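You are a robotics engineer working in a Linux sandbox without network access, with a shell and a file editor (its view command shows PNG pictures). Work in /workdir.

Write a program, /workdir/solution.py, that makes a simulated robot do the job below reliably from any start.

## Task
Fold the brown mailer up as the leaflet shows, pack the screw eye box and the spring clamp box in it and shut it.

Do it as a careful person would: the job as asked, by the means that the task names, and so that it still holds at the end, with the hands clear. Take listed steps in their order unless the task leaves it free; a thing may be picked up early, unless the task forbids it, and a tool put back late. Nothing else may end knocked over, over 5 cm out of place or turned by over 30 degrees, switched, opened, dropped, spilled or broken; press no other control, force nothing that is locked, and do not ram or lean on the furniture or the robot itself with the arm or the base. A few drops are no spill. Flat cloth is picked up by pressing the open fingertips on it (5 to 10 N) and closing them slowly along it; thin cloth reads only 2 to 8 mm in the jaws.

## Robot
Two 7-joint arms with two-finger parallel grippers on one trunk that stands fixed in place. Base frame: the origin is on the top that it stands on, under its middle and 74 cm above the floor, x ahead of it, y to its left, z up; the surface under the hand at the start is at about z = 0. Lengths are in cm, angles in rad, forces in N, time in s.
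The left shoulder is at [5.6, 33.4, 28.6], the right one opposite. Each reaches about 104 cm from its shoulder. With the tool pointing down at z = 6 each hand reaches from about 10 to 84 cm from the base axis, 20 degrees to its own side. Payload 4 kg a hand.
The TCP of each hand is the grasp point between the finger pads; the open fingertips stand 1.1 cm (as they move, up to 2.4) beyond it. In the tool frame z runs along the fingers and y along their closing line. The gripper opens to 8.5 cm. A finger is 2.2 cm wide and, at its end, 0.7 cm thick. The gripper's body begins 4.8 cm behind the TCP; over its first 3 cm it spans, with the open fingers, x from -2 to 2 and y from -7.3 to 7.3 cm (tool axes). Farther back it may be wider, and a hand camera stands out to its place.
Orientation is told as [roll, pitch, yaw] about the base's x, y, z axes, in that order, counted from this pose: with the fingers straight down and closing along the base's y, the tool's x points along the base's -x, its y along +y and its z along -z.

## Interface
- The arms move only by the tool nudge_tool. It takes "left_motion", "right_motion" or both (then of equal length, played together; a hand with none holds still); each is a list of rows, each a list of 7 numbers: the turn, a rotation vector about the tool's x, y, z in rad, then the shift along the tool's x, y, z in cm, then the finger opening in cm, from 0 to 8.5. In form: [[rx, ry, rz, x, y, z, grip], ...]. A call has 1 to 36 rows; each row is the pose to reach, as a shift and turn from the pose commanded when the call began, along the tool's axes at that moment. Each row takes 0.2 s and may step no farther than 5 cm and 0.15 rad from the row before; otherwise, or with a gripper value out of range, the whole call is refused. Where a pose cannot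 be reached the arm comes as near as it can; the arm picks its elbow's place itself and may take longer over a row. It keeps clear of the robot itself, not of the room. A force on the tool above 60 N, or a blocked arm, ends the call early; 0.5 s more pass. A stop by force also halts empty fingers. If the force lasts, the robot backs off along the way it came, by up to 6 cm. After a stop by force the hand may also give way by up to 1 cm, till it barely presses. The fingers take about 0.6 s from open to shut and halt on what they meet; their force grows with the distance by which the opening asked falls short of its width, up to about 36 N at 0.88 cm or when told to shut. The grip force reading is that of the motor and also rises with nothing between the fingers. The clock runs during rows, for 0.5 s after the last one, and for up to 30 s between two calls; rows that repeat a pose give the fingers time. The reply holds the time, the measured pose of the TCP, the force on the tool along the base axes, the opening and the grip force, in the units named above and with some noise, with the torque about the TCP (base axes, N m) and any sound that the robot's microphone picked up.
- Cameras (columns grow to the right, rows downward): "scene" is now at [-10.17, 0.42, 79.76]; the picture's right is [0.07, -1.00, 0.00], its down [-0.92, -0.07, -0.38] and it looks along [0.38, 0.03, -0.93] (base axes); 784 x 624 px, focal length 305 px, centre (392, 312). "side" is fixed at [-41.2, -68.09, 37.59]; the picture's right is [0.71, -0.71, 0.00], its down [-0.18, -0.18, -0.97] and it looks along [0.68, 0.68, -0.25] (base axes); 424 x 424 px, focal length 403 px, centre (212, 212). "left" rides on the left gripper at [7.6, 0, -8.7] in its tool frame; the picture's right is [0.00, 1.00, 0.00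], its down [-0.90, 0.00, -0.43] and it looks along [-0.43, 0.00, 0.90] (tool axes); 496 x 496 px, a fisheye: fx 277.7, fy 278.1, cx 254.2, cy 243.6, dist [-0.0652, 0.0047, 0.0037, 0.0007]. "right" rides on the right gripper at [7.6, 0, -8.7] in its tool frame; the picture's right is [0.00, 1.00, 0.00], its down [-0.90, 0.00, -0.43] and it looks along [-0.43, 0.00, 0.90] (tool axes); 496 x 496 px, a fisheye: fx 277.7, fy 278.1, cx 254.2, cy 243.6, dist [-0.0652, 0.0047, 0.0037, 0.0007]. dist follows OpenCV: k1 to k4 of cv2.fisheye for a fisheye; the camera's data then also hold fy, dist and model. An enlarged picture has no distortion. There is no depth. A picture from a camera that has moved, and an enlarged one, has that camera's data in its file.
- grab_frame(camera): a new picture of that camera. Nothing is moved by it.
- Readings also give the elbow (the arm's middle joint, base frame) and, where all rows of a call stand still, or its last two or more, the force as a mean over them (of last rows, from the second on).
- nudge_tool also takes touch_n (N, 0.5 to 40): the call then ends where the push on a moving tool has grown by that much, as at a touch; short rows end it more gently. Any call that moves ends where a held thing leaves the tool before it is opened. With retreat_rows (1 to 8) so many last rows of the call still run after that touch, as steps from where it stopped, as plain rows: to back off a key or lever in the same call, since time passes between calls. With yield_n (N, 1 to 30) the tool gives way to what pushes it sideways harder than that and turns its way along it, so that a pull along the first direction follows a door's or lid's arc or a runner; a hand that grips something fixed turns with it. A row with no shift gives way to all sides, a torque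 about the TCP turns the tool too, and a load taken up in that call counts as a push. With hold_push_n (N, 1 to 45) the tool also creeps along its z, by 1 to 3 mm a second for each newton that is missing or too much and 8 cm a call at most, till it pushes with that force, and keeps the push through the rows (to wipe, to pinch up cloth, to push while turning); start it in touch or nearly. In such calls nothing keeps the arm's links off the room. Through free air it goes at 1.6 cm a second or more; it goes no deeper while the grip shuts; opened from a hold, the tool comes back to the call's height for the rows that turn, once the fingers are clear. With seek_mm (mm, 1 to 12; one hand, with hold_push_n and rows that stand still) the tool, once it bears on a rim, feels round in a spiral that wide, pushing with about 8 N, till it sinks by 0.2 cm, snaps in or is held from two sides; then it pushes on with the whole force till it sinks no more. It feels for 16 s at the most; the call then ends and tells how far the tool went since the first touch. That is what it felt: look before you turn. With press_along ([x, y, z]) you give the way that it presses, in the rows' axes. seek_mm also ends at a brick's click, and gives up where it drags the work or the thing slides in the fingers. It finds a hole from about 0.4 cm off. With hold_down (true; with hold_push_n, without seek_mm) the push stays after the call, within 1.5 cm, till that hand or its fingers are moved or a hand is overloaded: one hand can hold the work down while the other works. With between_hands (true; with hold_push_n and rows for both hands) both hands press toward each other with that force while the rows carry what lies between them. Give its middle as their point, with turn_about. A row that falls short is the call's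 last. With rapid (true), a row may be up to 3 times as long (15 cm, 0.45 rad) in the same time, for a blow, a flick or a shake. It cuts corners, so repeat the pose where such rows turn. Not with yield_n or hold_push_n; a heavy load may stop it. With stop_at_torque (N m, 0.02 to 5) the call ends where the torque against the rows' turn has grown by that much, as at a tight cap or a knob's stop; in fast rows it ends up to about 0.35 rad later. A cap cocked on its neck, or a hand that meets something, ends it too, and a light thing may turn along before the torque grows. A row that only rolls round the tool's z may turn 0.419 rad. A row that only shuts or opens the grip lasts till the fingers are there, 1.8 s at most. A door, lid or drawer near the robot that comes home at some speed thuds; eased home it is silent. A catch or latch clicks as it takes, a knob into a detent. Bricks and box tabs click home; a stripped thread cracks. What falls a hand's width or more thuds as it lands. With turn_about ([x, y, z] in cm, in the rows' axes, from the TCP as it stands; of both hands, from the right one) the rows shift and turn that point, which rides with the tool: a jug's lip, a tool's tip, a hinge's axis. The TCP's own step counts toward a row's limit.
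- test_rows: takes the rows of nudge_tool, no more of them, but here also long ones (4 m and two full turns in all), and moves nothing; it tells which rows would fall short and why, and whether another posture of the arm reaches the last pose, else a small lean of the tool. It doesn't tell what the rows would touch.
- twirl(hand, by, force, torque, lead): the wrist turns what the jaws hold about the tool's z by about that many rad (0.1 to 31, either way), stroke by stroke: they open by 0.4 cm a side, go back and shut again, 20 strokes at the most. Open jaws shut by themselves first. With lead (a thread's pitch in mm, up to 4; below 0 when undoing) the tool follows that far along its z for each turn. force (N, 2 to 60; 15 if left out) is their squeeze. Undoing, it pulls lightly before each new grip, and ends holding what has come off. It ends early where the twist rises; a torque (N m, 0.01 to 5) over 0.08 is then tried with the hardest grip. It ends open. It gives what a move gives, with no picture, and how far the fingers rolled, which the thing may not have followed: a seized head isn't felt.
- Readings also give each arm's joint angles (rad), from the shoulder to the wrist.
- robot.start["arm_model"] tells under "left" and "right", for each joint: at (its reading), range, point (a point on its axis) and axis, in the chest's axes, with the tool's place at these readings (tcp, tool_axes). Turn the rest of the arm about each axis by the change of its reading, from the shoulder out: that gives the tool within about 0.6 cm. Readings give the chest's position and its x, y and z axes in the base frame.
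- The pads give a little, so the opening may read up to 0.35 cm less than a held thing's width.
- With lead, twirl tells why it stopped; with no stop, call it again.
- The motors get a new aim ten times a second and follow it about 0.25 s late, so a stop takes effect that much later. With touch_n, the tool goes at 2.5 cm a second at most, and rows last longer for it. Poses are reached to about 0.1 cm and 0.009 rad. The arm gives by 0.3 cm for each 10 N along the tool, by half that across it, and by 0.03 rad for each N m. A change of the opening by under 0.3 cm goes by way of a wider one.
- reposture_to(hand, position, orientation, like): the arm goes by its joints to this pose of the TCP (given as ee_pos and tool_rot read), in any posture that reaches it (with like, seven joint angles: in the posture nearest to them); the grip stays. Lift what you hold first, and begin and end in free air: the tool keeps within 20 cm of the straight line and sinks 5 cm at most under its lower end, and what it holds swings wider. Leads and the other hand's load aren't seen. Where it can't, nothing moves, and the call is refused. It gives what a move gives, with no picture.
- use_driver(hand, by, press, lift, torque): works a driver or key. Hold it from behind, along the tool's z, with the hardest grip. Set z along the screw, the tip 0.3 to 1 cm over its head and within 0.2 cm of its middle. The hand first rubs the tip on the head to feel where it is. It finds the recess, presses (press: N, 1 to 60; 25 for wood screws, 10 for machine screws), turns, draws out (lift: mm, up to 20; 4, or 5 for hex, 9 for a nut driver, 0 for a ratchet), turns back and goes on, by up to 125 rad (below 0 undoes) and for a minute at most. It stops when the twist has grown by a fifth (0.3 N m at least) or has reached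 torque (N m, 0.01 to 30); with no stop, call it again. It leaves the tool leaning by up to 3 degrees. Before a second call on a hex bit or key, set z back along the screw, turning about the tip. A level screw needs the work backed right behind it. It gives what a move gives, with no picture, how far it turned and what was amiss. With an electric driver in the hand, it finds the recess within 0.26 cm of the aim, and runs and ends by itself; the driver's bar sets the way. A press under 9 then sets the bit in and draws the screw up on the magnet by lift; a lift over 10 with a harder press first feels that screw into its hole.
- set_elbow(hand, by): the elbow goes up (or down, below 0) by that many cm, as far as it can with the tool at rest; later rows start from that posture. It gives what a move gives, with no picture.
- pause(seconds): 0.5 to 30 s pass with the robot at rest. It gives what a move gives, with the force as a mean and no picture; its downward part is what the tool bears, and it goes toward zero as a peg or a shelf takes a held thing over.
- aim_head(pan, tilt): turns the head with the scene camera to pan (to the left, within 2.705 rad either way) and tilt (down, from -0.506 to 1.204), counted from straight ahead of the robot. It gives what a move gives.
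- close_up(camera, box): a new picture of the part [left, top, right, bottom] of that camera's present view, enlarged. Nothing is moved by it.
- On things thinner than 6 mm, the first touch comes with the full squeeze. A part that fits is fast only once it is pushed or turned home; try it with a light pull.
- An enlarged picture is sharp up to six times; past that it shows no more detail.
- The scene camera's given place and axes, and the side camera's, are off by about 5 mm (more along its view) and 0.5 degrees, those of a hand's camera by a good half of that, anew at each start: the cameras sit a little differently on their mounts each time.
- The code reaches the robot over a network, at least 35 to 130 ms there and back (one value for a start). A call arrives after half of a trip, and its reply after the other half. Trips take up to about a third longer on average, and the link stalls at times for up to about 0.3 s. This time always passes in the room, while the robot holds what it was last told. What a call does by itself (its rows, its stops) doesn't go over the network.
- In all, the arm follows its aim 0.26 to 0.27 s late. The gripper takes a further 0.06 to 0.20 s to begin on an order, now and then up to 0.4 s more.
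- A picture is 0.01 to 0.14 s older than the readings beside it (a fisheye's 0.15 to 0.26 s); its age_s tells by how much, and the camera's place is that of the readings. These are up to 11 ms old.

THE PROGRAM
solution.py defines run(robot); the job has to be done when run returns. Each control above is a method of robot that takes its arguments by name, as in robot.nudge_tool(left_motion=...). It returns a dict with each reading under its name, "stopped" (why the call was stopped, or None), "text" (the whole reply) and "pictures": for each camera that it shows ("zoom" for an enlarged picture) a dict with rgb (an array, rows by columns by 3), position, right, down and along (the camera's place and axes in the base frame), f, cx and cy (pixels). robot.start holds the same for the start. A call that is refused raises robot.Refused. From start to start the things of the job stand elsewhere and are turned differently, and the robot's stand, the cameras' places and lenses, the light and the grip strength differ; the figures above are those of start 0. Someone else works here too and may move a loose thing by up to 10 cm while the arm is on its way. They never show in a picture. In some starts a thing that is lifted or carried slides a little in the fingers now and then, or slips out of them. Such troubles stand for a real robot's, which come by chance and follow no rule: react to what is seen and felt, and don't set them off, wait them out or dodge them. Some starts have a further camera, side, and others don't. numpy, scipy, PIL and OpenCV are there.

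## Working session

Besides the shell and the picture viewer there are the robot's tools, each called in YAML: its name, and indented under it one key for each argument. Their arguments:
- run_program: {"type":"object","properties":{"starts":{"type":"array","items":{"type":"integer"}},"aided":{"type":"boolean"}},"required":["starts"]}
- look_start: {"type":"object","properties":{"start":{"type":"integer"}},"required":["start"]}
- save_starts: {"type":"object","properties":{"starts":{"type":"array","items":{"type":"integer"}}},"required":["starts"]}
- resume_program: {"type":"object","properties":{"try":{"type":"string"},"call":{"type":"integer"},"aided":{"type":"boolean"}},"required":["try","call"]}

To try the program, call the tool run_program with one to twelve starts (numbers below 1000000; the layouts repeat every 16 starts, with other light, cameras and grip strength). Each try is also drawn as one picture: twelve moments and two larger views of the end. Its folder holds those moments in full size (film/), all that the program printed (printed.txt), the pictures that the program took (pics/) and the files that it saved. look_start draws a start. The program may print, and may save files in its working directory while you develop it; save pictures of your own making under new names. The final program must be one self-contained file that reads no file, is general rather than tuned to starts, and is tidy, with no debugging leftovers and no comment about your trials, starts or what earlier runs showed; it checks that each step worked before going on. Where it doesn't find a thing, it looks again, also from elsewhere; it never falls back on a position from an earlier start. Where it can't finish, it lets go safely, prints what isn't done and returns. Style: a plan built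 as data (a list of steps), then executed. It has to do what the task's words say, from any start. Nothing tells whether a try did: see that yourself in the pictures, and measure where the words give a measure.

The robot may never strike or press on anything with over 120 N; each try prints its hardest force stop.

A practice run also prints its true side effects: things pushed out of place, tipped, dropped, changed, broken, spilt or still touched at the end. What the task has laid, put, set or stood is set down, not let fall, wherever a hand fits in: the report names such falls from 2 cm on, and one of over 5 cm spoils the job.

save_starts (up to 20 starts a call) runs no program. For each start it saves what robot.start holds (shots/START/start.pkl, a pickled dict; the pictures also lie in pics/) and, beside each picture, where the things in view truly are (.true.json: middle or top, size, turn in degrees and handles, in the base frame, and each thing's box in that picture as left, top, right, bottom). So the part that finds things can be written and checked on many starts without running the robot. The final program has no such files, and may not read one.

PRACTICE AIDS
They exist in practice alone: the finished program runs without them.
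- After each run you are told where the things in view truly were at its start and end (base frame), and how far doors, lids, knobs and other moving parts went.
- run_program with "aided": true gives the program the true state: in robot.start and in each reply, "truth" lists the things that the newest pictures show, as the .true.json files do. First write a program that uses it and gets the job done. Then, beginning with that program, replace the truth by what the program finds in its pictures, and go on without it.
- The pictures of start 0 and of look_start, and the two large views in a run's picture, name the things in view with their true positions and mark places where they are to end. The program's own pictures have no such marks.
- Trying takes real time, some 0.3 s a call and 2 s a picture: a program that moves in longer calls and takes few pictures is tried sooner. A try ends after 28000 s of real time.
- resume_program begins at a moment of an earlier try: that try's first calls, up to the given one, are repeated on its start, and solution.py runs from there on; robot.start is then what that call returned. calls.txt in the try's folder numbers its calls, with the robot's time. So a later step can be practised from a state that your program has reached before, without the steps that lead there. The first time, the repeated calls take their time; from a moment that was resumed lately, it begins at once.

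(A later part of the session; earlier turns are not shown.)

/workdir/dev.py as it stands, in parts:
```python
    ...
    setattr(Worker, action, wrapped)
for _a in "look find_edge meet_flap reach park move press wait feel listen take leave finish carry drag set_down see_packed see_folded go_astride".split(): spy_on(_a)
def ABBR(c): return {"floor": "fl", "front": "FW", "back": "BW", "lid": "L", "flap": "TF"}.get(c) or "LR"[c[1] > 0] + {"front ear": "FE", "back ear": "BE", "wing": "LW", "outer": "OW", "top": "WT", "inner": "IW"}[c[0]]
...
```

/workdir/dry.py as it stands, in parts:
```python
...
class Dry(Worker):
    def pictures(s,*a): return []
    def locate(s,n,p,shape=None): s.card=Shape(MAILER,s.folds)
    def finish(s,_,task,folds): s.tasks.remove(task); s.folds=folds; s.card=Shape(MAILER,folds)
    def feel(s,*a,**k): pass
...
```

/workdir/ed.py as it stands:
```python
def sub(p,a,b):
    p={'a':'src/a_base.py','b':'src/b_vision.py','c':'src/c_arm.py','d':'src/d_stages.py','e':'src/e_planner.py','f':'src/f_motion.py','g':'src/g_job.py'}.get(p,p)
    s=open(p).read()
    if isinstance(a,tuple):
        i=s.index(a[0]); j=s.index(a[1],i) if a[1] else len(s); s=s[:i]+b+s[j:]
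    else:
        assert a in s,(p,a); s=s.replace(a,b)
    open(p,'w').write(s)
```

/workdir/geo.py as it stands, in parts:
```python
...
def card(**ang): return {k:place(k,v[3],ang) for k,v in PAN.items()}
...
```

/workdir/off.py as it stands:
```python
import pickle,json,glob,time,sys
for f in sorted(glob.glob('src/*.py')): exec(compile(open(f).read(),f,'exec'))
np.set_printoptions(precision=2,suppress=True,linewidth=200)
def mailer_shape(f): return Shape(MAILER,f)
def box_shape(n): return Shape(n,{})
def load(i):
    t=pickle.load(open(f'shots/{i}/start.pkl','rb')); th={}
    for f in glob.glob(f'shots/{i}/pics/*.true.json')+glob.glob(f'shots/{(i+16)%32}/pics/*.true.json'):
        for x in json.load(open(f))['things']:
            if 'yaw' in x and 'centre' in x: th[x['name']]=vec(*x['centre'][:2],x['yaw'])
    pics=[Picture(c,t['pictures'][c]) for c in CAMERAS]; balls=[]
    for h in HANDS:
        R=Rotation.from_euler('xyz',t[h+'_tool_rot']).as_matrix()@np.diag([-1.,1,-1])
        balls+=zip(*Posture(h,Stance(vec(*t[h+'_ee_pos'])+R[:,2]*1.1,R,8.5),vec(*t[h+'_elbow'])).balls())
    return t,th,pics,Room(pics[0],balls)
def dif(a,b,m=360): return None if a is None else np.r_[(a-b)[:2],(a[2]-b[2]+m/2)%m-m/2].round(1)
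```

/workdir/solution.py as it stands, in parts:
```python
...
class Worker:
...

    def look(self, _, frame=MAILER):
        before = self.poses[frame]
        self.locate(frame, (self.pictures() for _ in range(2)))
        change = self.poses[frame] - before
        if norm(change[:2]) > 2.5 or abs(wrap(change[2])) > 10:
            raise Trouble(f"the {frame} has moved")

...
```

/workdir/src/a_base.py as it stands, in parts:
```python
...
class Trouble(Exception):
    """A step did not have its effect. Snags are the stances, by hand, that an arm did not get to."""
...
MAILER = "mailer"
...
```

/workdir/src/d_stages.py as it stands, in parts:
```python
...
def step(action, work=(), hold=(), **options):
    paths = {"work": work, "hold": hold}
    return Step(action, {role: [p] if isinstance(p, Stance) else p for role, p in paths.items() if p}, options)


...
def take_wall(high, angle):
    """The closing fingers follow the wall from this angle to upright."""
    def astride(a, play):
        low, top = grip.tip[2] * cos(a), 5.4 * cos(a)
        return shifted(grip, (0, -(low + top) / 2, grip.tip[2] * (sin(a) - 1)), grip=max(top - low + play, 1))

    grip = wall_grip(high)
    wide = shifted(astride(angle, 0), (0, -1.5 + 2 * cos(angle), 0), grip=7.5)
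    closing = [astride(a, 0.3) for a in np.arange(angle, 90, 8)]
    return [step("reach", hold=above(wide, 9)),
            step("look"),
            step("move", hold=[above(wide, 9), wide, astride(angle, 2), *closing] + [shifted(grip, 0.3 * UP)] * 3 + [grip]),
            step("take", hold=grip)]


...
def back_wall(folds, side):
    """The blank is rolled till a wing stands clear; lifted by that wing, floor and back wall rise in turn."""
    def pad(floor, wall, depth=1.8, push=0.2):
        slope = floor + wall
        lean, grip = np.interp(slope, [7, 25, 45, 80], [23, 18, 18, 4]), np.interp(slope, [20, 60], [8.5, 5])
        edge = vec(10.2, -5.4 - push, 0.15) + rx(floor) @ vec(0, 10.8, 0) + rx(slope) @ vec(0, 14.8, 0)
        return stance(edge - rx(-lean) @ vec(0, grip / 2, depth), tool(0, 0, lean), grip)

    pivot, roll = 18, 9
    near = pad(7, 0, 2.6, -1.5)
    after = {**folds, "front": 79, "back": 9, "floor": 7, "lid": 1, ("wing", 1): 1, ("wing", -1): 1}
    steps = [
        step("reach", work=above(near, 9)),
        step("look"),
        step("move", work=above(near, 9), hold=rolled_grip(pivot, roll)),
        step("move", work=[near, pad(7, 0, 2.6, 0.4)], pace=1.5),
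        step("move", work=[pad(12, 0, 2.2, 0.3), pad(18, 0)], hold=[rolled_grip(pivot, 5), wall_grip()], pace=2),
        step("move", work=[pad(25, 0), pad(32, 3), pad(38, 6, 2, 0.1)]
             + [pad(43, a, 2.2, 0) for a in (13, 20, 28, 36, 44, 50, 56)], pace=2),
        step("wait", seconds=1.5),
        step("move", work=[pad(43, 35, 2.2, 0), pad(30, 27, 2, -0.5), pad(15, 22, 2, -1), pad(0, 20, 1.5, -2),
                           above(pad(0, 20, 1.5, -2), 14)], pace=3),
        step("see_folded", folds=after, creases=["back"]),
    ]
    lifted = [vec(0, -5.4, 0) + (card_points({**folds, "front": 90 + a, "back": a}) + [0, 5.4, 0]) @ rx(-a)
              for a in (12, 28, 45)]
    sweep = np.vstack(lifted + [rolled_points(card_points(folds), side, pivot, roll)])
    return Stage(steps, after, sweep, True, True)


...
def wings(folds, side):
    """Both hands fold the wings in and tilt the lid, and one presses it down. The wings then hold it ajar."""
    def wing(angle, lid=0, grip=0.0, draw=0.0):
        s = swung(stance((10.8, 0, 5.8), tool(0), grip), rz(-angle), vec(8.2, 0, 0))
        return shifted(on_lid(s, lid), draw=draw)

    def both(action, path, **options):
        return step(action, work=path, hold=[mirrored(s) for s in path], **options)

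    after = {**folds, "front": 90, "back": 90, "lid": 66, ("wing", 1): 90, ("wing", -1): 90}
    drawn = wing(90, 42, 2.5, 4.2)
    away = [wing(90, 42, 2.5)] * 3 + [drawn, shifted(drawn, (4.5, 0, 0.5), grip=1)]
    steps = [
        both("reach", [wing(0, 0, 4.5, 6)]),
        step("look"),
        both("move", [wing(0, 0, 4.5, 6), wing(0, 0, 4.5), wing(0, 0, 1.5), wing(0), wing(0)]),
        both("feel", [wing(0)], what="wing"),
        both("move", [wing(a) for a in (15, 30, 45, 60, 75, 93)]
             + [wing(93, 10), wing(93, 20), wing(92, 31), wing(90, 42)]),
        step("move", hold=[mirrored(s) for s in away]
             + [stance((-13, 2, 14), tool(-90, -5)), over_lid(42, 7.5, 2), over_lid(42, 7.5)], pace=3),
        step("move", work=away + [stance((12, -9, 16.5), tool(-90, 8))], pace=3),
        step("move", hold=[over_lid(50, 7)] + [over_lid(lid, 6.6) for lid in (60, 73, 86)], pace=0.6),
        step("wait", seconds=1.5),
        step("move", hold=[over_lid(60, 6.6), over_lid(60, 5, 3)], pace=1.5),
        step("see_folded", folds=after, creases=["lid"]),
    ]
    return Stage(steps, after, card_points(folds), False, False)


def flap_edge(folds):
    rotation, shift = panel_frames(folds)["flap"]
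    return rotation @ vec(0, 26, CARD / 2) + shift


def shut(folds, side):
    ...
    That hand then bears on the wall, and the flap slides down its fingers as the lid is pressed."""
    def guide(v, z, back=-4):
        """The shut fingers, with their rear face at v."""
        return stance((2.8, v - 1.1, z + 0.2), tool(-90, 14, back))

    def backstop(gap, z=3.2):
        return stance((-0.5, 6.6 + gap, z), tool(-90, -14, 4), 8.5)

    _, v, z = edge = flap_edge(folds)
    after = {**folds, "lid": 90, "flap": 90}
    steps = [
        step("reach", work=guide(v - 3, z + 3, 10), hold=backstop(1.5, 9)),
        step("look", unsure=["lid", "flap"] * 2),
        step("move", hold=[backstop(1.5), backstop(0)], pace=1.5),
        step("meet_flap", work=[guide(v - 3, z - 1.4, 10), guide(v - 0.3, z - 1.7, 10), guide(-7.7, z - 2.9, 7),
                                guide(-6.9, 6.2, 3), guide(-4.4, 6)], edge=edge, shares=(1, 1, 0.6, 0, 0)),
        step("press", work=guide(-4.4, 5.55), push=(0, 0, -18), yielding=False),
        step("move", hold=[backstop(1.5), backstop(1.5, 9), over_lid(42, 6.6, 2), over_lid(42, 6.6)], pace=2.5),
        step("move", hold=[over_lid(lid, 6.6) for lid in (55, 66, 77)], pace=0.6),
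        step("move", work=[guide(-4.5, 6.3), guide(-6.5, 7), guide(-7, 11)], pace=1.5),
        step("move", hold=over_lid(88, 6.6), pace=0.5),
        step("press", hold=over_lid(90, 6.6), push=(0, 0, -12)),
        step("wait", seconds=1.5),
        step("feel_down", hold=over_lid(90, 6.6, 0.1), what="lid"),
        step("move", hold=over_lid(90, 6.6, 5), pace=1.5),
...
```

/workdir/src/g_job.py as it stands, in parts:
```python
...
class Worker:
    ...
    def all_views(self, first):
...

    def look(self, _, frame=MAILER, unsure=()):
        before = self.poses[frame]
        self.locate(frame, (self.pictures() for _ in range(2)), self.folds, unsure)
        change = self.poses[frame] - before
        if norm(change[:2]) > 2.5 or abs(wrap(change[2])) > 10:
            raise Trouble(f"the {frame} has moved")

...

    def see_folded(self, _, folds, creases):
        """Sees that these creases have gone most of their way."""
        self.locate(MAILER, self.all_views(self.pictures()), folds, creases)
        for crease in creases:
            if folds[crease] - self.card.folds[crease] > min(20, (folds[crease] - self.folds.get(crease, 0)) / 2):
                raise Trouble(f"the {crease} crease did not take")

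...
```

```bash
cd /workdir && python3 - <<'E'
from ed import sub
sub('g', '''    def look(self, _, frame=MAILER, unsure=()):
        before = self.poses[frame]
        self.locate(frame, (self.pictures() for _ in range(2)), self.folds, unsure)
''', '''    def look(self, _, frame=MAILER):
        before = self.poses[frame]
        self.locate(frame, (self.pictures() for _ in range(2)))
''')
sub('d', '''step("look", unsure=["lid", "flap"] * 2),''', '''step("look"),''')
sub('g', ('    def see_folded(', '    def finish('), '''    def see_folded(self, _, folds, crease, least):
        self.locate(MAILER, self.all_views(self.pictures()), folds, [crease])
        if self.card.folds[crease] < least:
            raise Trouble(f"the {crease} crease did not take")

    def expect(self, _, folds):
        """Notes how the card would spring back if the stage broke off from here on."""
        self.folds = folds

''')
s=open('src/d_stages.py').read()
for old,new in (('creases=["back"]','crease="back", least=4.5'),('creases=["back"]','crease="back", least=68'),('creases=["lid"]','crease="lid", least=46'),('creases=["lid"]','crease="lid", least=82')):
    assert old in s; s=s.replace(old,new,1)
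open('src/d_stages.py','w').write(s)
sub('d', '''    _, v, z = edge = flap_edge(folds)
''', '')
sub('d', 'work=guide(v - 3, z + 3, 10)', 'work=guide(-11.7, 13.9, 10)')
sub('d', ('        step("meet_flap"', '        step("press", work=guide'), '''        step("meet_flap", work=[guide(-11.7, 9.5, 10), guide(-9, 9.2, 10), guide(-7.7, 8, 7), guide(-6.9, 6.2, 3),
                                guide(-4.4, 6)], edge=(0, -8.7, 10.9), shares=(1, 1, 0.6, 0, 0)),
        step("expect", folds={**folds, "lid": 40, "flap": 50}),
''')
E
python3 - <<'E'
import glob
exec("".join(open(f).read() for f in sorted(glob.glob("/workdir/src/*.py"))))
print(flap_edge({"back":90,"lid":66,"flap":12}))
E
sed -i 's/see_folded go_astride"/see_folded go_astride feel_down"/' dev.py; cat dr; cat dry.py
```

```text
[ 0.         -8.69816648 10.85724603]
#!/bin/bash
export OMP_NUM_THREADS=1 OPENBLAS_NUM_THREADS=1; echo "$@" | xargs -n1 -P2 sh -c 'python3 dry.py $0 2>&1 | grep -v "^  drag" | tail -${T:-12}'
exec(open('off.py').read()); import os,hashlib
exec(open('t5.py').read().split("exec(open('off.py').read())")[1].split("if __name__")[0])
class DryArms(Arms):
    rows=0
    def measured(s,h,g): return opened(s.aim[h],g) if hasattr(s,'aim') else Arms.measured(s,h,g)
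    def send(s,rows,rapid=False,**k):
        last=s.aim
        for r in rows:
            for h in r: assert norm(tcp(r[h])-tcp(last[h]))<(15 if rapid else 5) and norm(turn_between(last[h],r[h]))<(25 if rapid else 8.5)
            last=r
        s.aim.update(rows[-1]); s.rows+=len(rows)+3; s.reply=dict(s.reply)
        for h in rows[0]:
            p=Posture(h,s.aim[h]); s.reply[h+'_elbow']=p.limbs[6]; s.reply[h+'_joint angles']=[0]*6+[np.radians(p.last_joint)*(1 if h=='right' else -1)]
        return len(rows)
    def raise_elbow(s,h): pass
    def press(s,g,f): s.play({h:[x] for h,x in g.items()})
    def repose(s,h,g):
        a=s.polar(h); s.aim[h]=g; s.send([{h:g}],1); s.rows+=abs(s.polar(h)-a).max()/4
    def lower(s,h,g,*a): s.play({h:[g]})
    def wait(s,t): s.rows+=5*t
    def route(s,h,g,*a):
        m,c=Arms.route(s,h,g,*a); s.note=(h,round(m,1),c[0].round(),c[-1].round()); 
        if m<-0.5:
            P=Posture(h,from_polar(h,np.linspace(c[:-1],c[1:],4,axis=1).reshape(-1,6),4)); b,r=P.balls()
            s.note+=('\n via',c[2].round(),*['\n '+str(np.minimum(x,9).round().astype(int)) for x in (P.slack,P.room_slack(s.room),ball_gap(b,r,*s.balls(OTHER[h]))+1,(a[0].query(b)[0]-r).min(-1))])
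        if -1.5<m<-0.5: print('   tight',*s.note)
        return m,c
class Dry(Worker):
    def pictures(s,*a): return []
    def locate(s,n,p,shape=None): s.card=Shape(MAILER,s.folds)
    def finish(s,_,task,folds): s.tasks.remove(task); s.folds=folds; s.card=Shape(MAILER,folds)
    def feel(s,*a,**k): pass
    listen=see_packed=see_folded=feel
    def set_down(s,paths,frame=MAILER): s.move(paths,frame); (h,p),=s.in_world(paths,frame).items(); s.poses[s.holds[h].name]=pose_of(s.holds[h].grip,p[-1]); s.holds={}
    def press(s,paths,push,**k):
        Worker.press(s,paths,push,**k)
        if len(paths)==2: print('  drag',s.poses[MAILER].round(),[paths[h][0].tip for h in paths],[Posture(h,s.arms.aim[h]).room_slack(s.room).round(1) for h in paths])
class R: pass
os.makedirs('/tmp/plans',exist_ok=True); H=hashlib.md5(''.join(open(f).read() for f in sorted(glob.glob('src/[a-e]*.py'))).encode()).hexdigest()[:6]
for i in map(int,sys.argv[1:]):
    t,th,pics,room=load(i); p=th['brown mailer']; room.map_out([to_world(p,o) for o in mailer_shape({}).outlines])
    r=R(); r.start=t; w=Dry(r); w.arms=DryArms(r); w.room=w.arms.room=room; w.card=Shape(MAILER,{}); R.Refused=KeyError; w.poses.update({MAILER:p,**{n:th[n] for n in BOXES}}); f=f'/tmp/plans/{i}_{H}'
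    try:
        if not os.path.exists(f):
            P=Planner(room,w.poses,JOB,{}); G=[round(P.best_grip(n,h,P.LEANS)[0],0) for n in BOXES for h in HANDS]; S=P.plan(); pickle.dump(S,open(f,'wb')); print(i,round(P.solve(JOB,{})[0][0,P.cell(p)]),*G,show(P,S,p) if os.environ.get('V') else '')
        for a,paths,o in pickle.load(open(f,'rb')): getattr(w,a)(paths,**o)
        w.stand_clear(); print(i,'ok',w.arms.rows//5,'s',flush=True)
    except Trouble as e: print(i,'TROUBLE',w.tasks[:1] and w.tasks[0].name,a,e,*w.arms.note,flush=True)
```

```bash
cd /workdir && sed -i 's/def press(s,g,f): /def press(s,g,*f): /; s/listen=see_packed/feel_down=listen=see_packed/' dry.py && time ./dr $(seq 0 15) && ./mk 10 6 && mkdir -p old/src_070 && cp src/*.py old/src_070/
```

```text
1 327 inf 1.0 3.0 1.0 
   tight right -1.5 [ -72.   35.   32. -108.    0.   -0.] [ 34.  35.   4. -93.  -3.   5.] 
 via [ -19.   27.   18. -100.   -2.    3.] 
 [9 9 9 9 9 9 9 9 9 9 9 9 9 9 9 9] 
 [5 5 5 5 5 5 5 5 5 4 5 5 5 5 4 5] 
 [ 9  9  9  9  9  9  9  9  9  9  9 -1 -1 -1 -1 -2] 
 [9 9 9 9 9 9 9 9 9 9 9 8 8 6 5 4]
1 ok 417.0 s
0 610 3.0 3.0 3.0 2.0 
0 ok 559.0 s
2 330 8.0 8.0 5.0 1.0 
2 ok 478.0 s
3 419 0.0 inf 16.0 1.0 
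3 ok 495.0 s
5 487 0.0 inf 2.0 0.0 
   tight right -1.3 [ 100.   46.   25. -140.    0.    0.] [  71.   57.   17. -170.    0.   -0.] 
 via [  86.   44.   21. -155.    0.    0.] 
 [4 4 4 4 4 3 3 2 2 1 0 0 0 0 0 0] 
 [4 4 4 4 4 3 3 2 2 1 0 0 0 0 0 0] 
 [ 9  9  9  9  9  9  9  8  8  4  1 -2 -2 -2 -2 -2] 
 [9 9 9 9 9 9 9 9 9 9 6 3 3 3 3 3]
5 ok 579.0 s
4 847 3.0 78.0 4.0 46.0 
4 ok 648.0 s
6 555 243.0 3.0 21.0 176.0 
6 ok 20.0 s
7 376 13.0 1.0 6.0 1.0 
7 ok 421.0 s
8 415 inf 2.0 9.0 4.0 
8 ok 481.0 s
9 475 31.0 2.0 12.0 5.0 
9 ok 553.0 s
10 525 0.0 inf 3.0 1.0 
10 ok 550.0 s
11 535 154.0 3.0 3.0 2.0 
11 ok 504.0 s
12 620 7.0 4.0 59.0 2.0 
12 ok 533.0 s
13 494 inf 3.0 43.0 56.0 
13 ok 26.0 s
14 523 41.0 2.0 3.0 2.0 
14 ok 527.0 s
15 764 4.0 6.0 2.0 4.0 
15 ok 554.0 s
22:04:18
real	3m17.799s
user	6m6.510s
sys	0m13.344s
```

run_program:
  starts: [80,81,82,83,84,85,86,87,88,89,90,91]
  aided: true

```text
start 80: the program ran to its end; ended at 779 s after 487 calls; force stops 0; side effects: none; picture: runs/070_start80/film.png
truly, at the start (base frame, cm): brown mailer middle [13.2, 4.9, 0.2], turned -89.0 degrees; screw eye box middle [29.3, 31.7, 1.0], turned 101.0 degrees; brown mailer inside top [13.6, 4.9, 0.3], turned -89.0 degrees; spring clamp box middle [29.7, -36.1, 0.9], turned -130.0 degrees; leaflet middle [51.7, 7.4, 13.3], turned -88.0 degrees; brown mailer right lid wing middle [29.6, -5.1, 0.2], turned to 0.0 degrees (shut 90.0, open 0.0); brown mailer tuck flap middle [36.9, 5.3, 0.2], turned to -0.0 degrees (shut 90.0, open 0.0); brown mailer lid middle [29.3, 5.1, 0.2], turned to -0.0 degrees (shut 90.0, open 0.0); brown mailer right back ear middle [21.4, -6.3, 0.2], turned to 0.0 degrees (shut 90.0, open 0.0); brown mailer left lid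 wing middle [29.3, 15.3, 0.2], turned to 0.0 degrees (shut 90.0, open 0.0); brown mailer back wall middle [21.3, 5.0, 0.2], turned to -0.0 degrees (shut 90.0, open 0.0); brown mailer right wall top middle [13.4, -10.3, 0.2], turned to 0.0 degrees (shut 90.0, open 0.0); brown mailer left back ear middle [21.0, 16.4, 0.2], turned to 0.0 degrees (shut 90.0, open 0.0); brown mailer right inner wall middle [13.5, -13.3, 0.2], turned to 0.0 degrees (shut 90.0, open 0.0); brown mailer right outer wall middle [13.4, -7.2, 0.2], turned to -0.0 degrees (shut 90.0, open 0.0)
truly, at the end (base frame, cm): brown mailer middle [25.1, 2.9, 0.2], turned 94.0 degrees; screw eye box middle [25.0, -0.5, 1.3], turned -180.0 degrees; brown mailer inside top [24.7, 2.9, 0.3], turned 94.0 degrees; spring clamp box middle [24.3, 6.0, 1.2], turned 3.0 degrees; brown mailer left wall top middle [25.7, -6.1, 5.7], turned to 80.6 degrees (shut 90.0, open 0.0); brown mailer left lid wing middle [25.6, -5.3, 3.4], turned to 88.8 degrees (shut 90.0, open 0.0); brown mailer left inner wall middle [25.7, -5.7, 3.1], turned to 98.6 degrees (shut 90.0, open 0.0); brown mailer left outer wall middle [25.8, -6.4, 2.9], turned to 89.6 degrees (shut 90.0, open 0.0); brown mailer left front ear middle [28.8, -5.8, 2.8], turned to 89.5 degrees (shut 90.0, open 0.0); brown mailer left back ear middle [22.8, -6.3, 2.7], turned to 89.5 degrees (shut 90.0, open 0.0); brown mailer lid middle [25.0, 2.9, 5.4], turned to 91.1 degrees (shut 90.0, open 0.0); brown mailer right wall top middle [24.4, 11.9, 5.7], turned to 82.6 degrees (shut 90.0, open 0.0); brown mailer right front ear middle [27.5, 12.1, 2.8], turned to 89.5 degrees (shut 90.0, open 0.0); brown mailer back wall middle [19.7, 2.5, 2.9], turned to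 91.4 degrees (shut 90.0, open 0.0); brown mailer front wall middle [30.5, 3.3, 2.9], turned to 89.0 degrees (shut 90.0, open 0.0); brown mailer tuck flap middle [30.2, 3.3, 2.8], turned to 88.4 degrees (shut 90.0, open 0.0)
truly, parts that move: brown mailer right lid wing turns from 90 (shut) to 0 (open) degrees: 0 at the start, 0 to 89.9 on the way, 88.8 at the end; brown mailer tuck flap turns from 90 (shut) to 0 (open) degrees: -0 at the start, -0.6 to 110.1 on the way, 88.4 at the end; brown mailer lid turns from 90 (shut) to 0 (open) degrees: -0 at the start, -2.9 to 91.2 on the way, 91.1 at the end; brown mailer right back ear turns from 90 (shut) to 0 (open) degrees: 0 at the start, -69.5 to 155.4 on the way, 89.5 at the end; brown mailer left lid wing turns from 90 (shut) to 0 (open) degrees: 0 at the start, -0.6 to 90.1 on the way, 88.8 at the end; brown mailer back wall turns from 90 (shut) to 0 (open) degrees: -0 at the start, -0 to 159.8 on the way, 91.4 at the end; brown mailer right wall top turns from 90 (shut) to 0 (open) degrees: 0 at the start, -0.2 to 86.4 on the way, 82.6 at the end; brown mailer left back ear turns from 90 (shut) to 0 (open) degrees: 0 at the start, -69.5 to 156.6 on the way, 89.5 at the end
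The mailer is packed and shut.

start 81: the program ran to its end; ended at 606 s after 369 calls; force stops 0; side effects: none; picture: runs/070_start81/film.png
truly, at the start (base frame, cm): brown mailer middle [22.4, -18.3, 0.2], turned 121.0 degrees; screw eye box middle [19.0, -56.7, 1.0], turned 118.0 degrees; brown mailer inside top [22.1, -18.5, 0.3], turned 121.0 degrees; spring clamp box middle [17.7, 12.7, 0.9], turned -158.0 degrees; brown mailer left front ear middle [35.2, -23.8, 0.2], turned to -0.0 degrees (shut 90.0, open 0.0); brown mailer front wall middle [29.4, -14.1, 0.2], turned to 0.0 degrees (shut 90.0, open 0.0); brown mailer right front ear middle [23.3, -4.4, 0.2], turned to -0.0 degrees (shut 90.0, open 0.0); brown mailer left outer wall middle [28.7, -28.6, 0.2], turned to -0.0 degrees (shut 90.0, open 0.0); brown mailer left wall top middle [30.3, -31.3, 0.2], turned to 0.0 degrees (shut 90.0, open 0.0); brown mailer left inner wall middle [31.9, -33.8, 0.2], turned to 0.0 degrees (shut 90.0, open 0.0); brown mailer right outer wall middle [16.1, -8.0, 0.2], turned to -0.0 degrees (shut 90.0, open 0.0)
truly, at the end (base frame, cm): brown mailer middle [27.5, -6.1, 0.2], turned 76.0 degrees; screw eye box middle [26.2, -9.8, 1.3], turned 165.0 degrees; brown mailer inside top [27.1, -6.0, 0.3], turned 76.0 degrees; spring clamp box middle [27.8, -3.3, 1.2], turned 165.0 degrees; brown mailer right wall top middle [29.7, 2.6, 5.7], turned to 81.3 degrees (shut 90.0, open 0.0); brown mailer left wall top middle [25.2, -14.9, 5.7], turned to 82.8 degrees (shut 90.0, open 0.0); brown mailer right back ear middle [26.8, 3.3, 2.7], turned to 89.5 degrees (shut 90.0, open 0.0); brown mailer left front ear middle [28.3, -15.6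, 2.9], turned to 89.4 degrees (shut 90.0, open 0.0); brown mailer right lid wing middle [29.4, 1.9, 3.4], turned to 88.8 degrees (shut 90.0, open 0.0); brown mailer right outer wall middle [29.7, 2.9, 2.9], turned to 89.5 degrees (shut 90.0, open 0.0); brown mailer right inner wall middle [29.6, 2.3, 3.1], turned to 97.8 degrees (shut 90.0, open 0.0); brown mailer left lid wing middle [25.4, -14.1, 3.4], turned to 88.8 degrees (shut 90.0, open 0.0); brown mailer lid middle [27.4, -6.1, 5.4], turned to 91.1 degrees (shut 90.0, open 0.0); brown mailer left inner wall middle [25.3, -14.5, 3.0], turned to 96.4 degrees (shut 90.0, open 0.0); brown mailer left outer wall middle [25.2, -15.2, 2.9], turned to 89.5 degrees (shut 90.0, open 0.0); brown mailer front wall middle [32.8, -7.5, 2.9], turned to 87.5 degrees (shut 90.0, open 0.0)
truly, parts that move: brown mailer left front ear turns from 90 (shut) to 0 (open) degrees: -0 at the start, -30.2 to 160.5 on the way, 89.4 at the end; brown mailer front wall turns from 90 (shut) to 0 (open) degrees: 0 at the start, 0 to 149.7 on the way, 87.5 at the end; brown mailer right front ear turns from 90 (shut) to 0 (open) degrees: -0 at the start, -30.2 to 160.2 on the way, 89.5 at the end; brown mailer left outer wall turns from 90 (shut) to 0 (open) degrees: -0 at the start, -0 to 90.4 on the way, 89.5 at the end; brown mailer left wall top turns from 90 (shut) to 0 (open) degrees: 0 at the start, -0.1 to 82.8 on the way, 82.8 at the end; brown mailer left inner wall turns from 90 (shut) to 0 (open) degrees: 0 at the start, -0.1 to 99.7 on the way, 96.4 at the end; brown mailer right outer wall turns from 90 (shut) to 0 (open) degrees: -0 at the start, -0.4 to 90.4 on the way, 89.5 at the end; brown mailer left back ear turns from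 90 (shut) to 0 (open) degrees: 0 at the start, -68.2 to 153.8 on the way, 89.5 at the end
The mailer is packed and shut.

start 82: the program did not end by itself; ended at 0 s after 0 calls; force stops 0; side effects: none; picture: runs/070_start82/film.png
truly, at the start (base frame, cm): brown mailer middle [24.8, -12.2, 0.2], turned 114.0 degrees; screw eye box middle [19.1, -37.0, 1.0], turned 74.0 degrees; brown mailer inside top [24.4, -12.4, 0.3], turned 114.0 degrees; spring clamp box middle [21.8, 23.3, 0.9], turned 58.0 degrees; brown mailer left inner wall middle [32.2, -28.8, 0.2], turned to 0.0 degrees (shut 90.0, open 0.0); brown mailer left front ear middle [36.7, -19.3, 0.2], turned to -0.0 degrees (shut 90.0, open 0.0); brown mailer front wall middle [32.2, -8.9, 0.2], turned to 0.0 degrees (shut 90.0, open 0.0); brown mailer left wall top middle [31.0, -26.1, 0.2], turned to 0.0 degrees (shut 90.0, open 0.0); brown mailer left outer wall middle [29.7, -23.2, 0.2], turned to -0.0 degrees (shut 90.0, open 0.0); brown mailer right front ear middle [27.4, 1.4, 0.2], turned to -0.0 degrees (shut 90.0, open 0.0); brown mailer left back ear middle [22.1, -25.8, 0.2], turned to 0.0 degrees (shut 90.0, open 0.0); brown mailer right outer wall middle [19.8, -1.2, 0.2], turned to -0.0 degrees (shut 90.0, open 0.0)
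truly, at the end (base frame, cm): brown mailer middle [24.8, -12.2, 0.2], turned 114.0 degrees; screw eye box middle [19.1, -37.0, 1.0], turned 74.0 degrees; brown mailer inside top [24.4, -12.4, 0.3], turned 114.0 degrees; spring clamp box middle [21.8, 23.3, 0.9], turned 58.0 degrees; brown mailer left inner wall middle [32.2, -28.8, 0.2], turned to 0.0 degrees (shut 90.0, open 0.0); brown mailer left front ear middle [36.7, -19.3, 0.2], turned to -0.0 degrees (shut 90.0, open 0.0); brown mailer front wall middle [32.2, -8.9, 0.2], turned to 0.0 degrees (shut 90.0, open 0.0); brown mailer left wall top middle [31.0, -26.1, 0.2], turned to 0.0 degrees (shut 90.0, open 0.0); brown mailer left outer wall middle [29.7, -23.2, 0.2], turned to -0.0 degrees (shut 90.0, open 0.0); brown mailer right front ear middle [27.4, 1.4, 0.2], turned to -0.0 degrees (shut 90.0, open 0.0); brown mailer left back ear middle [22.1, -25.8, 0.2], turned to 0.0 degrees (shut 90.0, open 0.0); brown mailer right outer wall middle [19.8, -1.2, 0.2], turned to -0.0 degrees (shut 90.0, open 0.0)
truly, parts that move: brown mailer left inner wall turns from 90 (shut) to 0 (open) degrees: 0 at the start, 0 to 0 on the way, 0 at the end; brown mailer left front ear turns from 90 (shut) to 0 (open) degrees: -0 at the start, -0 to -0 on the way, -0 at the end; brown mailer front wall turns from 90 (shut) to 0 (open) degrees: 0 at the start, 0 to 0 on the way, 0 at the end; brown mailer left wall top turns from 90 (shut) to 0 (open) degrees: 0 at the start, 0 to 0 on the way, 0 at the end; brown mailer left outer wall turns from 90 (shut) to 0 (open) degrees: -0 at the start, -0 to -0 on the way, -0 at the end; brown mailer right front ear turns from 90 (shut) to 0 (open) degrees: -0 at the start, -0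 to -0 on the way, -0 at the end; brown mailer left back ear turns from 90 (shut) to 0 (open) degrees: 0 at the start, 0 to 0 on the way, 0 at the end; brown mailer right outer wall turns from 90 (shut) to 0 (open) degrees: -0 at the start, -0 to -0 on the way, -0 at the end

start 83: the program did not end by itself; ended at 0 s after 0 calls; force stops 0; side effects: none; picture: runs/070_start83/film.png
truly, at the start (base frame, cm): brown mailer middle [27.8, 42.7, 0.2], turned -123.0 degrees; screw eye box middle [60.3, 56.1, 1.0], turned 28.0 degrees; brown mailer inside top [28.2, 42.5, 0.3], turned -123.0 degrees; spring clamp box middle [12.6, 10.2, 0.9], turned 116.0 degrees; brown mailer left inner wall middle [37.9, 57.9, 0.2], turned to 0.0 degrees (shut 90.0, open 0.0); brown mailer left wall top middle [36.2, 55.4, 0.2], turned to 0.0 degrees (shut 90.0, open 0.0); brown mailer left back ear middle [40.8, 47.8, 0.2], turned to 0.0 degrees (shut 90.0, open 0.0); brown mailer left outer wall middle [34.5, 52.8, 0.2], turned to -0.0 degrees (shut 90.0, open 0.0); brown mailer left lid wing middle [47.0, 42.3, 0.2], turned to 0.0 degrees (shut 90.0, open 0.0); brown mailer left front ear middle [27.4, 56.6, 0.2], turned to -0.0 degrees (shut 90.0, open 0.0); brown mailer right lid wing middle [35.7, 25.3, 0.2], turned to 0.0 degrees (shut 90.0, open 0.0); brown mailer back wall middle [34.6, 38.2, 0.2], turned to -0.0 degrees (shut 90.0, open 0.0); leaflet middle [63.2, 21.3, 13.3], turned -126.0 degrees; brown mailer lid middle [41.3, 33.8, 0.2], turned to -0.0 degrees (shut 90.0, open 0.0); brown mailer front wall middle [21.0, 47.2, 0.2], turned to 0.0 degrees (shut 90.0, open 0.0); brown mailer right back ear middle [28.2, 28.8, 0.2], turned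 to 0.0 degrees (shut 90.0, open 0.0)
truly, at the end (base frame, cm): brown mailer middle [27.8, 42.7, 0.2], turned -123.0 degrees; screw eye box middle [60.3, 56.1, 1.0], turned 28.0 degrees; brown mailer inside top [28.2, 42.5, 0.3], turned -123.0 degrees; spring clamp box middle [12.6, 10.2, 0.9], turned 116.0 degrees; brown mailer left inner wall middle [37.9, 57.9, 0.2], turned to 0.0 degrees (shut 90.0, open 0.0); brown mailer left wall top middle [36.2, 55.4, 0.2], turned to 0.0 degrees (shut 90.0, open 0.0); brown mailer left back ear middle [40.8, 47.8, 0.2], turned to 0.0 degrees (shut 90.0, open 0.0); brown mailer left outer wall middle [34.5, 52.8, 0.2], turned to -0.0 degrees (shut 90.0, open 0.0); brown mailer left lid wing middle [47.0, 42.3, 0.2], turned to 0.0 degrees (shut 90.0, open 0.0); brown mailer left front ear middle [27.4, 56.6, 0.2], turned to -0.0 degrees (shut 90.0, open 0.0); brown mailer right lid wing middle [35.7, 25.3, 0.2], turned to 0.0 degrees (shut 90.0, open 0.0); brown mailer back wall middle [34.6, 38.2, 0.2], turned to -0.0 degrees (shut 90.0, open 0.0); leaflet middle [63.2, 21.3, 13.3], turned -126.0 degrees; brown mailer lid middle [41.3, 33.8, 0.2], turned to -0.0 degrees (shut 90.0, open 0.0); brown mailer front wall middle [21.0, 47.2, 0.2], turned to 0.0 degrees (shut 90.0, open 0.0); brown mailer right back ear middle [28.2, 28.8, 0.2], turned to 0.0 degrees (shut 90.0, open 0.0)
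truly, parts that move: brown mailer left inner wall turns from 90 (shut) to 0 (open) degrees: 0 at the start, 0 to 0 on the way, 0 at the end; brown mailer left wall top turns from 90 (shut) to 0 (open) degrees: 0 at the start, 0 to 0 on the way, 0 at the end; brown mailer left back ear turns from 90 (shut) to 0 (open) degrees: 0 at the start, 0 to 0 on the way, 0 at the end; brown mailer left outer wall turns from 90 (shut) to 0 (open) degrees: -0 at the start, -0 to -0 on the way, -0 at the end; brown mailer left lid wing turns from 90 (shut) to 0 (open) degrees: 0 at the start, 0 to 0 on the way, 0 at the end; brown mailer left front ear turns from 90 (shut) to 0 (open) degrees: -0 at the start, -0 to -0 on the way, -0 at the end; brown mailer right lid wing turns from 90 (shut) to 0 (open) degrees: 0 at the start, 0 to 0 on the way, 0 at the end; brown mailer back wall turns from 90 (shut) to 0 (open) degrees: -0 at the start, -0 to -0 on the way, -0 at the end

start 84: the program ran to its end; ended at 904 s after 542 calls; force stops 0; side effects: none; picture: runs/070_start84/film.png
truly, at the start (base frame, cm): brown mailer middle [10.4, 14.2, 0.2], turned -93.0 degrees; screw eye box middle [21.9, 37.4, 1.0], turned -122.0 degrees; brown mailer inside top [10.8, 14.2, 0.3], turned -93.0 degrees; spring clamp box middle [24.9, -23.0, 0.9], turned -160.0 degrees; leaflet middle [45.1, -1.4, 13.3], turned -100.0 degrees; brown mailer right lid wing middle [26.0, 3.1, 0.2], turned to 0.0 degrees (shut 90.0, open 0.0); brown mailer tuck flap middle [34.1, 12.9, 0.2], turned to -0.0 degrees (shut 90.0, open 0.0); brown mailer lid middle [26.5, 13.3, 0.2], turned to -0.0 degrees (shut 90.0, open 0.0); brown mailer right back ear middle [17.8, 2.4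, 0.2], turned to 0.0 degrees (shut 90.0, open 0.0); brown mailer back wall middle [18.5, 13.7, 0.2], turned to -0.0 degrees (shut 90.0, open 0.0); brown mailer left lid wing middle [27.2, 23.5, 0.2], turned to 0.0 degrees (shut 90.0, open 0.0); brown mailer right outer wall middle [9.7, 2.1, 0.2], turned to -0.0 degrees (shut 90.0, open 0.0); brown mailer right wall top middle [9.5, -1.0, 0.2], turned to 0.0 degrees (shut 90.0, open 0.0); brown mailer right inner wall middle [9.4, -4.0, 0.2], turned to 0.0 degrees (shut 90.0, open 0.0); brown mailer left back ear middle [19.0, 25.1, 0.2], turned to 0.0 degrees (shut 90.0, open 0.0)
truly, at the end (base frame, cm): brown mailer middle [19.9, 0.0, 0.2], turned 91.0 degrees; screw eye box middle [19.6, -3.8, 1.3], turned 180.0 degrees; brown mailer inside top [19.5, 0.0, 0.3], turned 91.0 degrees; spring clamp box middle [19.2, 2.9, 1.2], turned -1.0 degrees; brown mailer left wall top middle [20.0, -9.0, 5.7], turned to 82.3 degrees (shut 90.0, open 0.0); brown mailer left lid wing middle [20.0, -8.2, 3.4], turned to 88.8 degrees (shut 90.0, open 0.0); brown mailer left inner wall middle [20.0, -8.6, 3.0], turned to 96.9 degrees (shut 90.0, open 0.0); brown mailer left outer wall middle [20.0, -9.3, 2.9], turned to 89.5 degrees (shut 90.0, open 0.0); brown mailer left front ear middle [23.1, -9.0, 2.8], turned to 89.5 degrees (shut 90.0, open 0.0); brown mailer left back ear middle [17.1, -9.0, 2.7], turned to 89.5 degrees (shut 90.0, open 0.0); brown mailer lid middle [19.9, 0.0, 5.4], turned to 91.1 degrees (shut 90.0, open 0.0); leaflet middle [45.1, -1.4, 13.3], turned -100.0 degrees; brown mailer right wall top middle [19.8, 9.0, 5.7], turned to 83.0 degrees (shut 90.0, open 0.0); brown mailer back wall middle [14.6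, -0.1, 2.9], turned to 91.4 degrees (shut 90.0, open 0.0); brown mailer front wall middle [25.4, 0.1, 2.9], turned to 89.0 degrees (shut 90.0, open 0.0); brown mailer tuck flap middle [25.1, 0.1, 2.8], turned to 88.4 degrees (shut 90.0, open 0.0)
truly, parts that move: brown mailer right lid wing turns from 90 (shut) to 0 (open) degrees: 0 at the start, -0.1 to 89.7 on the way, 88.8 at the end; brown mailer tuck flap turns from 90 (shut) to 0 (open) degrees: -0 at the start, -1.9 to 111.1 on the way, 88.4 at the end; brown mailer lid turns from 90 (shut) to 0 (open) degrees: -0 at the start, -2.5 to 91.2 on the way, 91.1 at the end; brown mailer right back ear turns from 90 (shut) to 0 (open) degrees: 0 at the start, -68.9 to 155.1 on the way, 89.5 at the end; brown mailer back wall turns from 90 (shut) to 0 (open) degrees: -0 at the start, -0 to 159.6 on the way, 91.4 at the end; brown mailer left lid wing turns from 90 (shut) to 0 (open) degrees: 0 at the start, 0 to 90.1 on the way, 88.8 at the end; brown mailer right outer wall turns from 90 (shut) to 0 (open) degrees: -0 at the start, -0 to 90.4 on the way, 89.5 at the end; brown mailer right wall top turns from 90 (shut) to 0 (open) degrees: 0 at the start, -0.3 to 83 on the way, 83 at the end
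The mailer is packed and shut.

start 85: the program ran to its end; ended at 736 s after 433 calls; force stops 0; side effects: none; picture: runs/070_start85/film.png
truly, at the start (base frame, cm): brown mailer middle [29.5, 42.6, 0.2], turned 101.0 degrees; screw eye box middle [56.9, 56.9, 1.0], turned 150.0 degrees; brown mailer inside top [29.1, 42.6, 0.3], turned 101.0 degrees; spring clamp box middle [20.2, 17.1, 0.9], turned 122.0 degrees; brown mailer right front ear middle [35.1, 55.3, 0.2], turned to -0.0 degrees (shut 90.0, open 0.0); leaflet middle [58.9, 12.9, 13.3], turned -136.0 degrees; brown mailer front wall middle [37.5, 44.2, 0.2], turned to 0.0 degrees (shut 90.0, open 0.0); brown mailer left inner wall middle [33.0, 24.8, 0.2], turned to 0.0 degrees (shut 90.0, open 0.0); brown mailer right wall top middle [26.5, 57.5, 0.2], turned to 0.0 degrees (shut 90.0, open 0.0); brown mailer right outer wall middle [27.1, 54.5, 0.2], turned to -0.0 degrees (shut 90.0, open 0.0); brown mailer right inner wall middle [25.9, 60.5, 0.2], turned to 0.0 degrees (shut 90.0, open 0.0); brown mailer left wall top middle [32.4, 27.7, 0.2], turned to 0.0 degrees (shut 90.0, open 0.0); brown mailer left outer wall middle [31.8, 30.8, 0.2], turned to -0.0 degrees (shut 90.0, open 0.0); brown mailer left front ear middle [39.6, 33.1, 0.2], turned to -0.0 degrees (shut 90.0, open 0.0); brown mailer left back ear middle [23.8, 29.9, 0.2], turned to 0.0 degrees (shut 90.0, open 0.0); brown mailer right back ear middle [19.4, 52.2, 0.2], turned to 0.0 degrees (shut 90.0, open 0.0)
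truly, at the end (base frame, cm): brown mailer middle [30.7, 28.8, 0.2], turned 85.0 degrees; screw eye box middle [29.9, 25.1, 1.3], turned 172.0 degrees; brown mailer inside top [30.3, 28.9, 0.3], turned 85.0 degrees; spring clamp box middle [30.7, 31.8, 1.2], turned -6.0 degrees; brown mailer left wall top middle [29.8, 19.8, 5.7], turned to 81.5 degrees (shut 90.0, open 0.0); brown mailer left lid wing middle [29.9, 20.6, 3.4], turned to 88.8 degrees (shut 90.0, open 0.0); brown mailer left front ear middle [32.9, 19.6, 2.8], turned to 89.5 degrees (shut 90.0, open 0.0); brown mailer right wall top middle [31.5, 37.8, 5.7], turned to 82.3 degrees (shut 90.0, open 0.0); brown mailer left outer wall middle [29.8, 19.5, 2.9], turned to 89.5 degrees (shut 90.0, open 0.0); brown mailer left inner wall middle [29.9, 20.2, 3.1], turned to 97.7 degrees (shut 90.0, open 0.0); brown mailer left back ear middle [26.9, 20.1, 2.7], turned to 89.5 degrees (shut 90.0, open 0.0); brown mailer lid middle [30.6, 28.8, 5.4], turned to 91.1 degrees (shut 90.0, open 0.0); brown mailer right front ear middle [34.6, 37.5, 2.8], turned to 89.5 degrees (shut 90.0, open 0.0); brown mailer right lid wing middle [31.4, 37.0, 3.4], turned to 88.8 degrees (shut 90.0, open 0.0); brown mailer right outer wall middle [31.5, 38.1, 2.9], turned to 89.5 degrees (shut 90.0, open 0.0); brown mailer right inner wall middle [31.5, 37.4, 3.0], turned to 96.9 degrees (shut 90.0, open 0.0)
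truly, parts that move: brown mailer right front ear turns from 90 (shut) to 0 (open) degrees: -0 at the start, -28.8 to 156.4 on the way, 89.5 at the end; brown mailer front wall turns from 90 (shut) to 0 (open) degrees: 0 at the start, 0 to 149.4 on the way, 88.1 at the end; brown mailer left inner wall turns from 90 (shut) to 0 (open) degrees: 0 at the start, 0 to 104.5 on the way, 97.7 at the end; brown mailer right wall top turns from 90 (shut) to 0 (open) degrees: 0 at the start, 0 to 83.7 on the way, 82.3 at the end; brown mailer right outer wall turns from 90 (shut) to 0 (open) degrees: -0 at the start, -0 to 90.4 on the way, 89.5 at the end; brown mailer right inner wall turns from 90 (shut) to 0 (open) degrees: 0 at the start, 0 to 104.7 on the way, 96.9 at the end; brown mailer left wall top turns from 90 (shut) to 0 (open) degrees: 0 at the start, -0.2 to 81.7 on the way, 81.5 at the end; brown mailer left outer wall turns from 90 (shut) to 0 (open) degrees: -0 at the start, -0 to 90.4 on the way, 89.5 at the end
The mailer is packed and shut.

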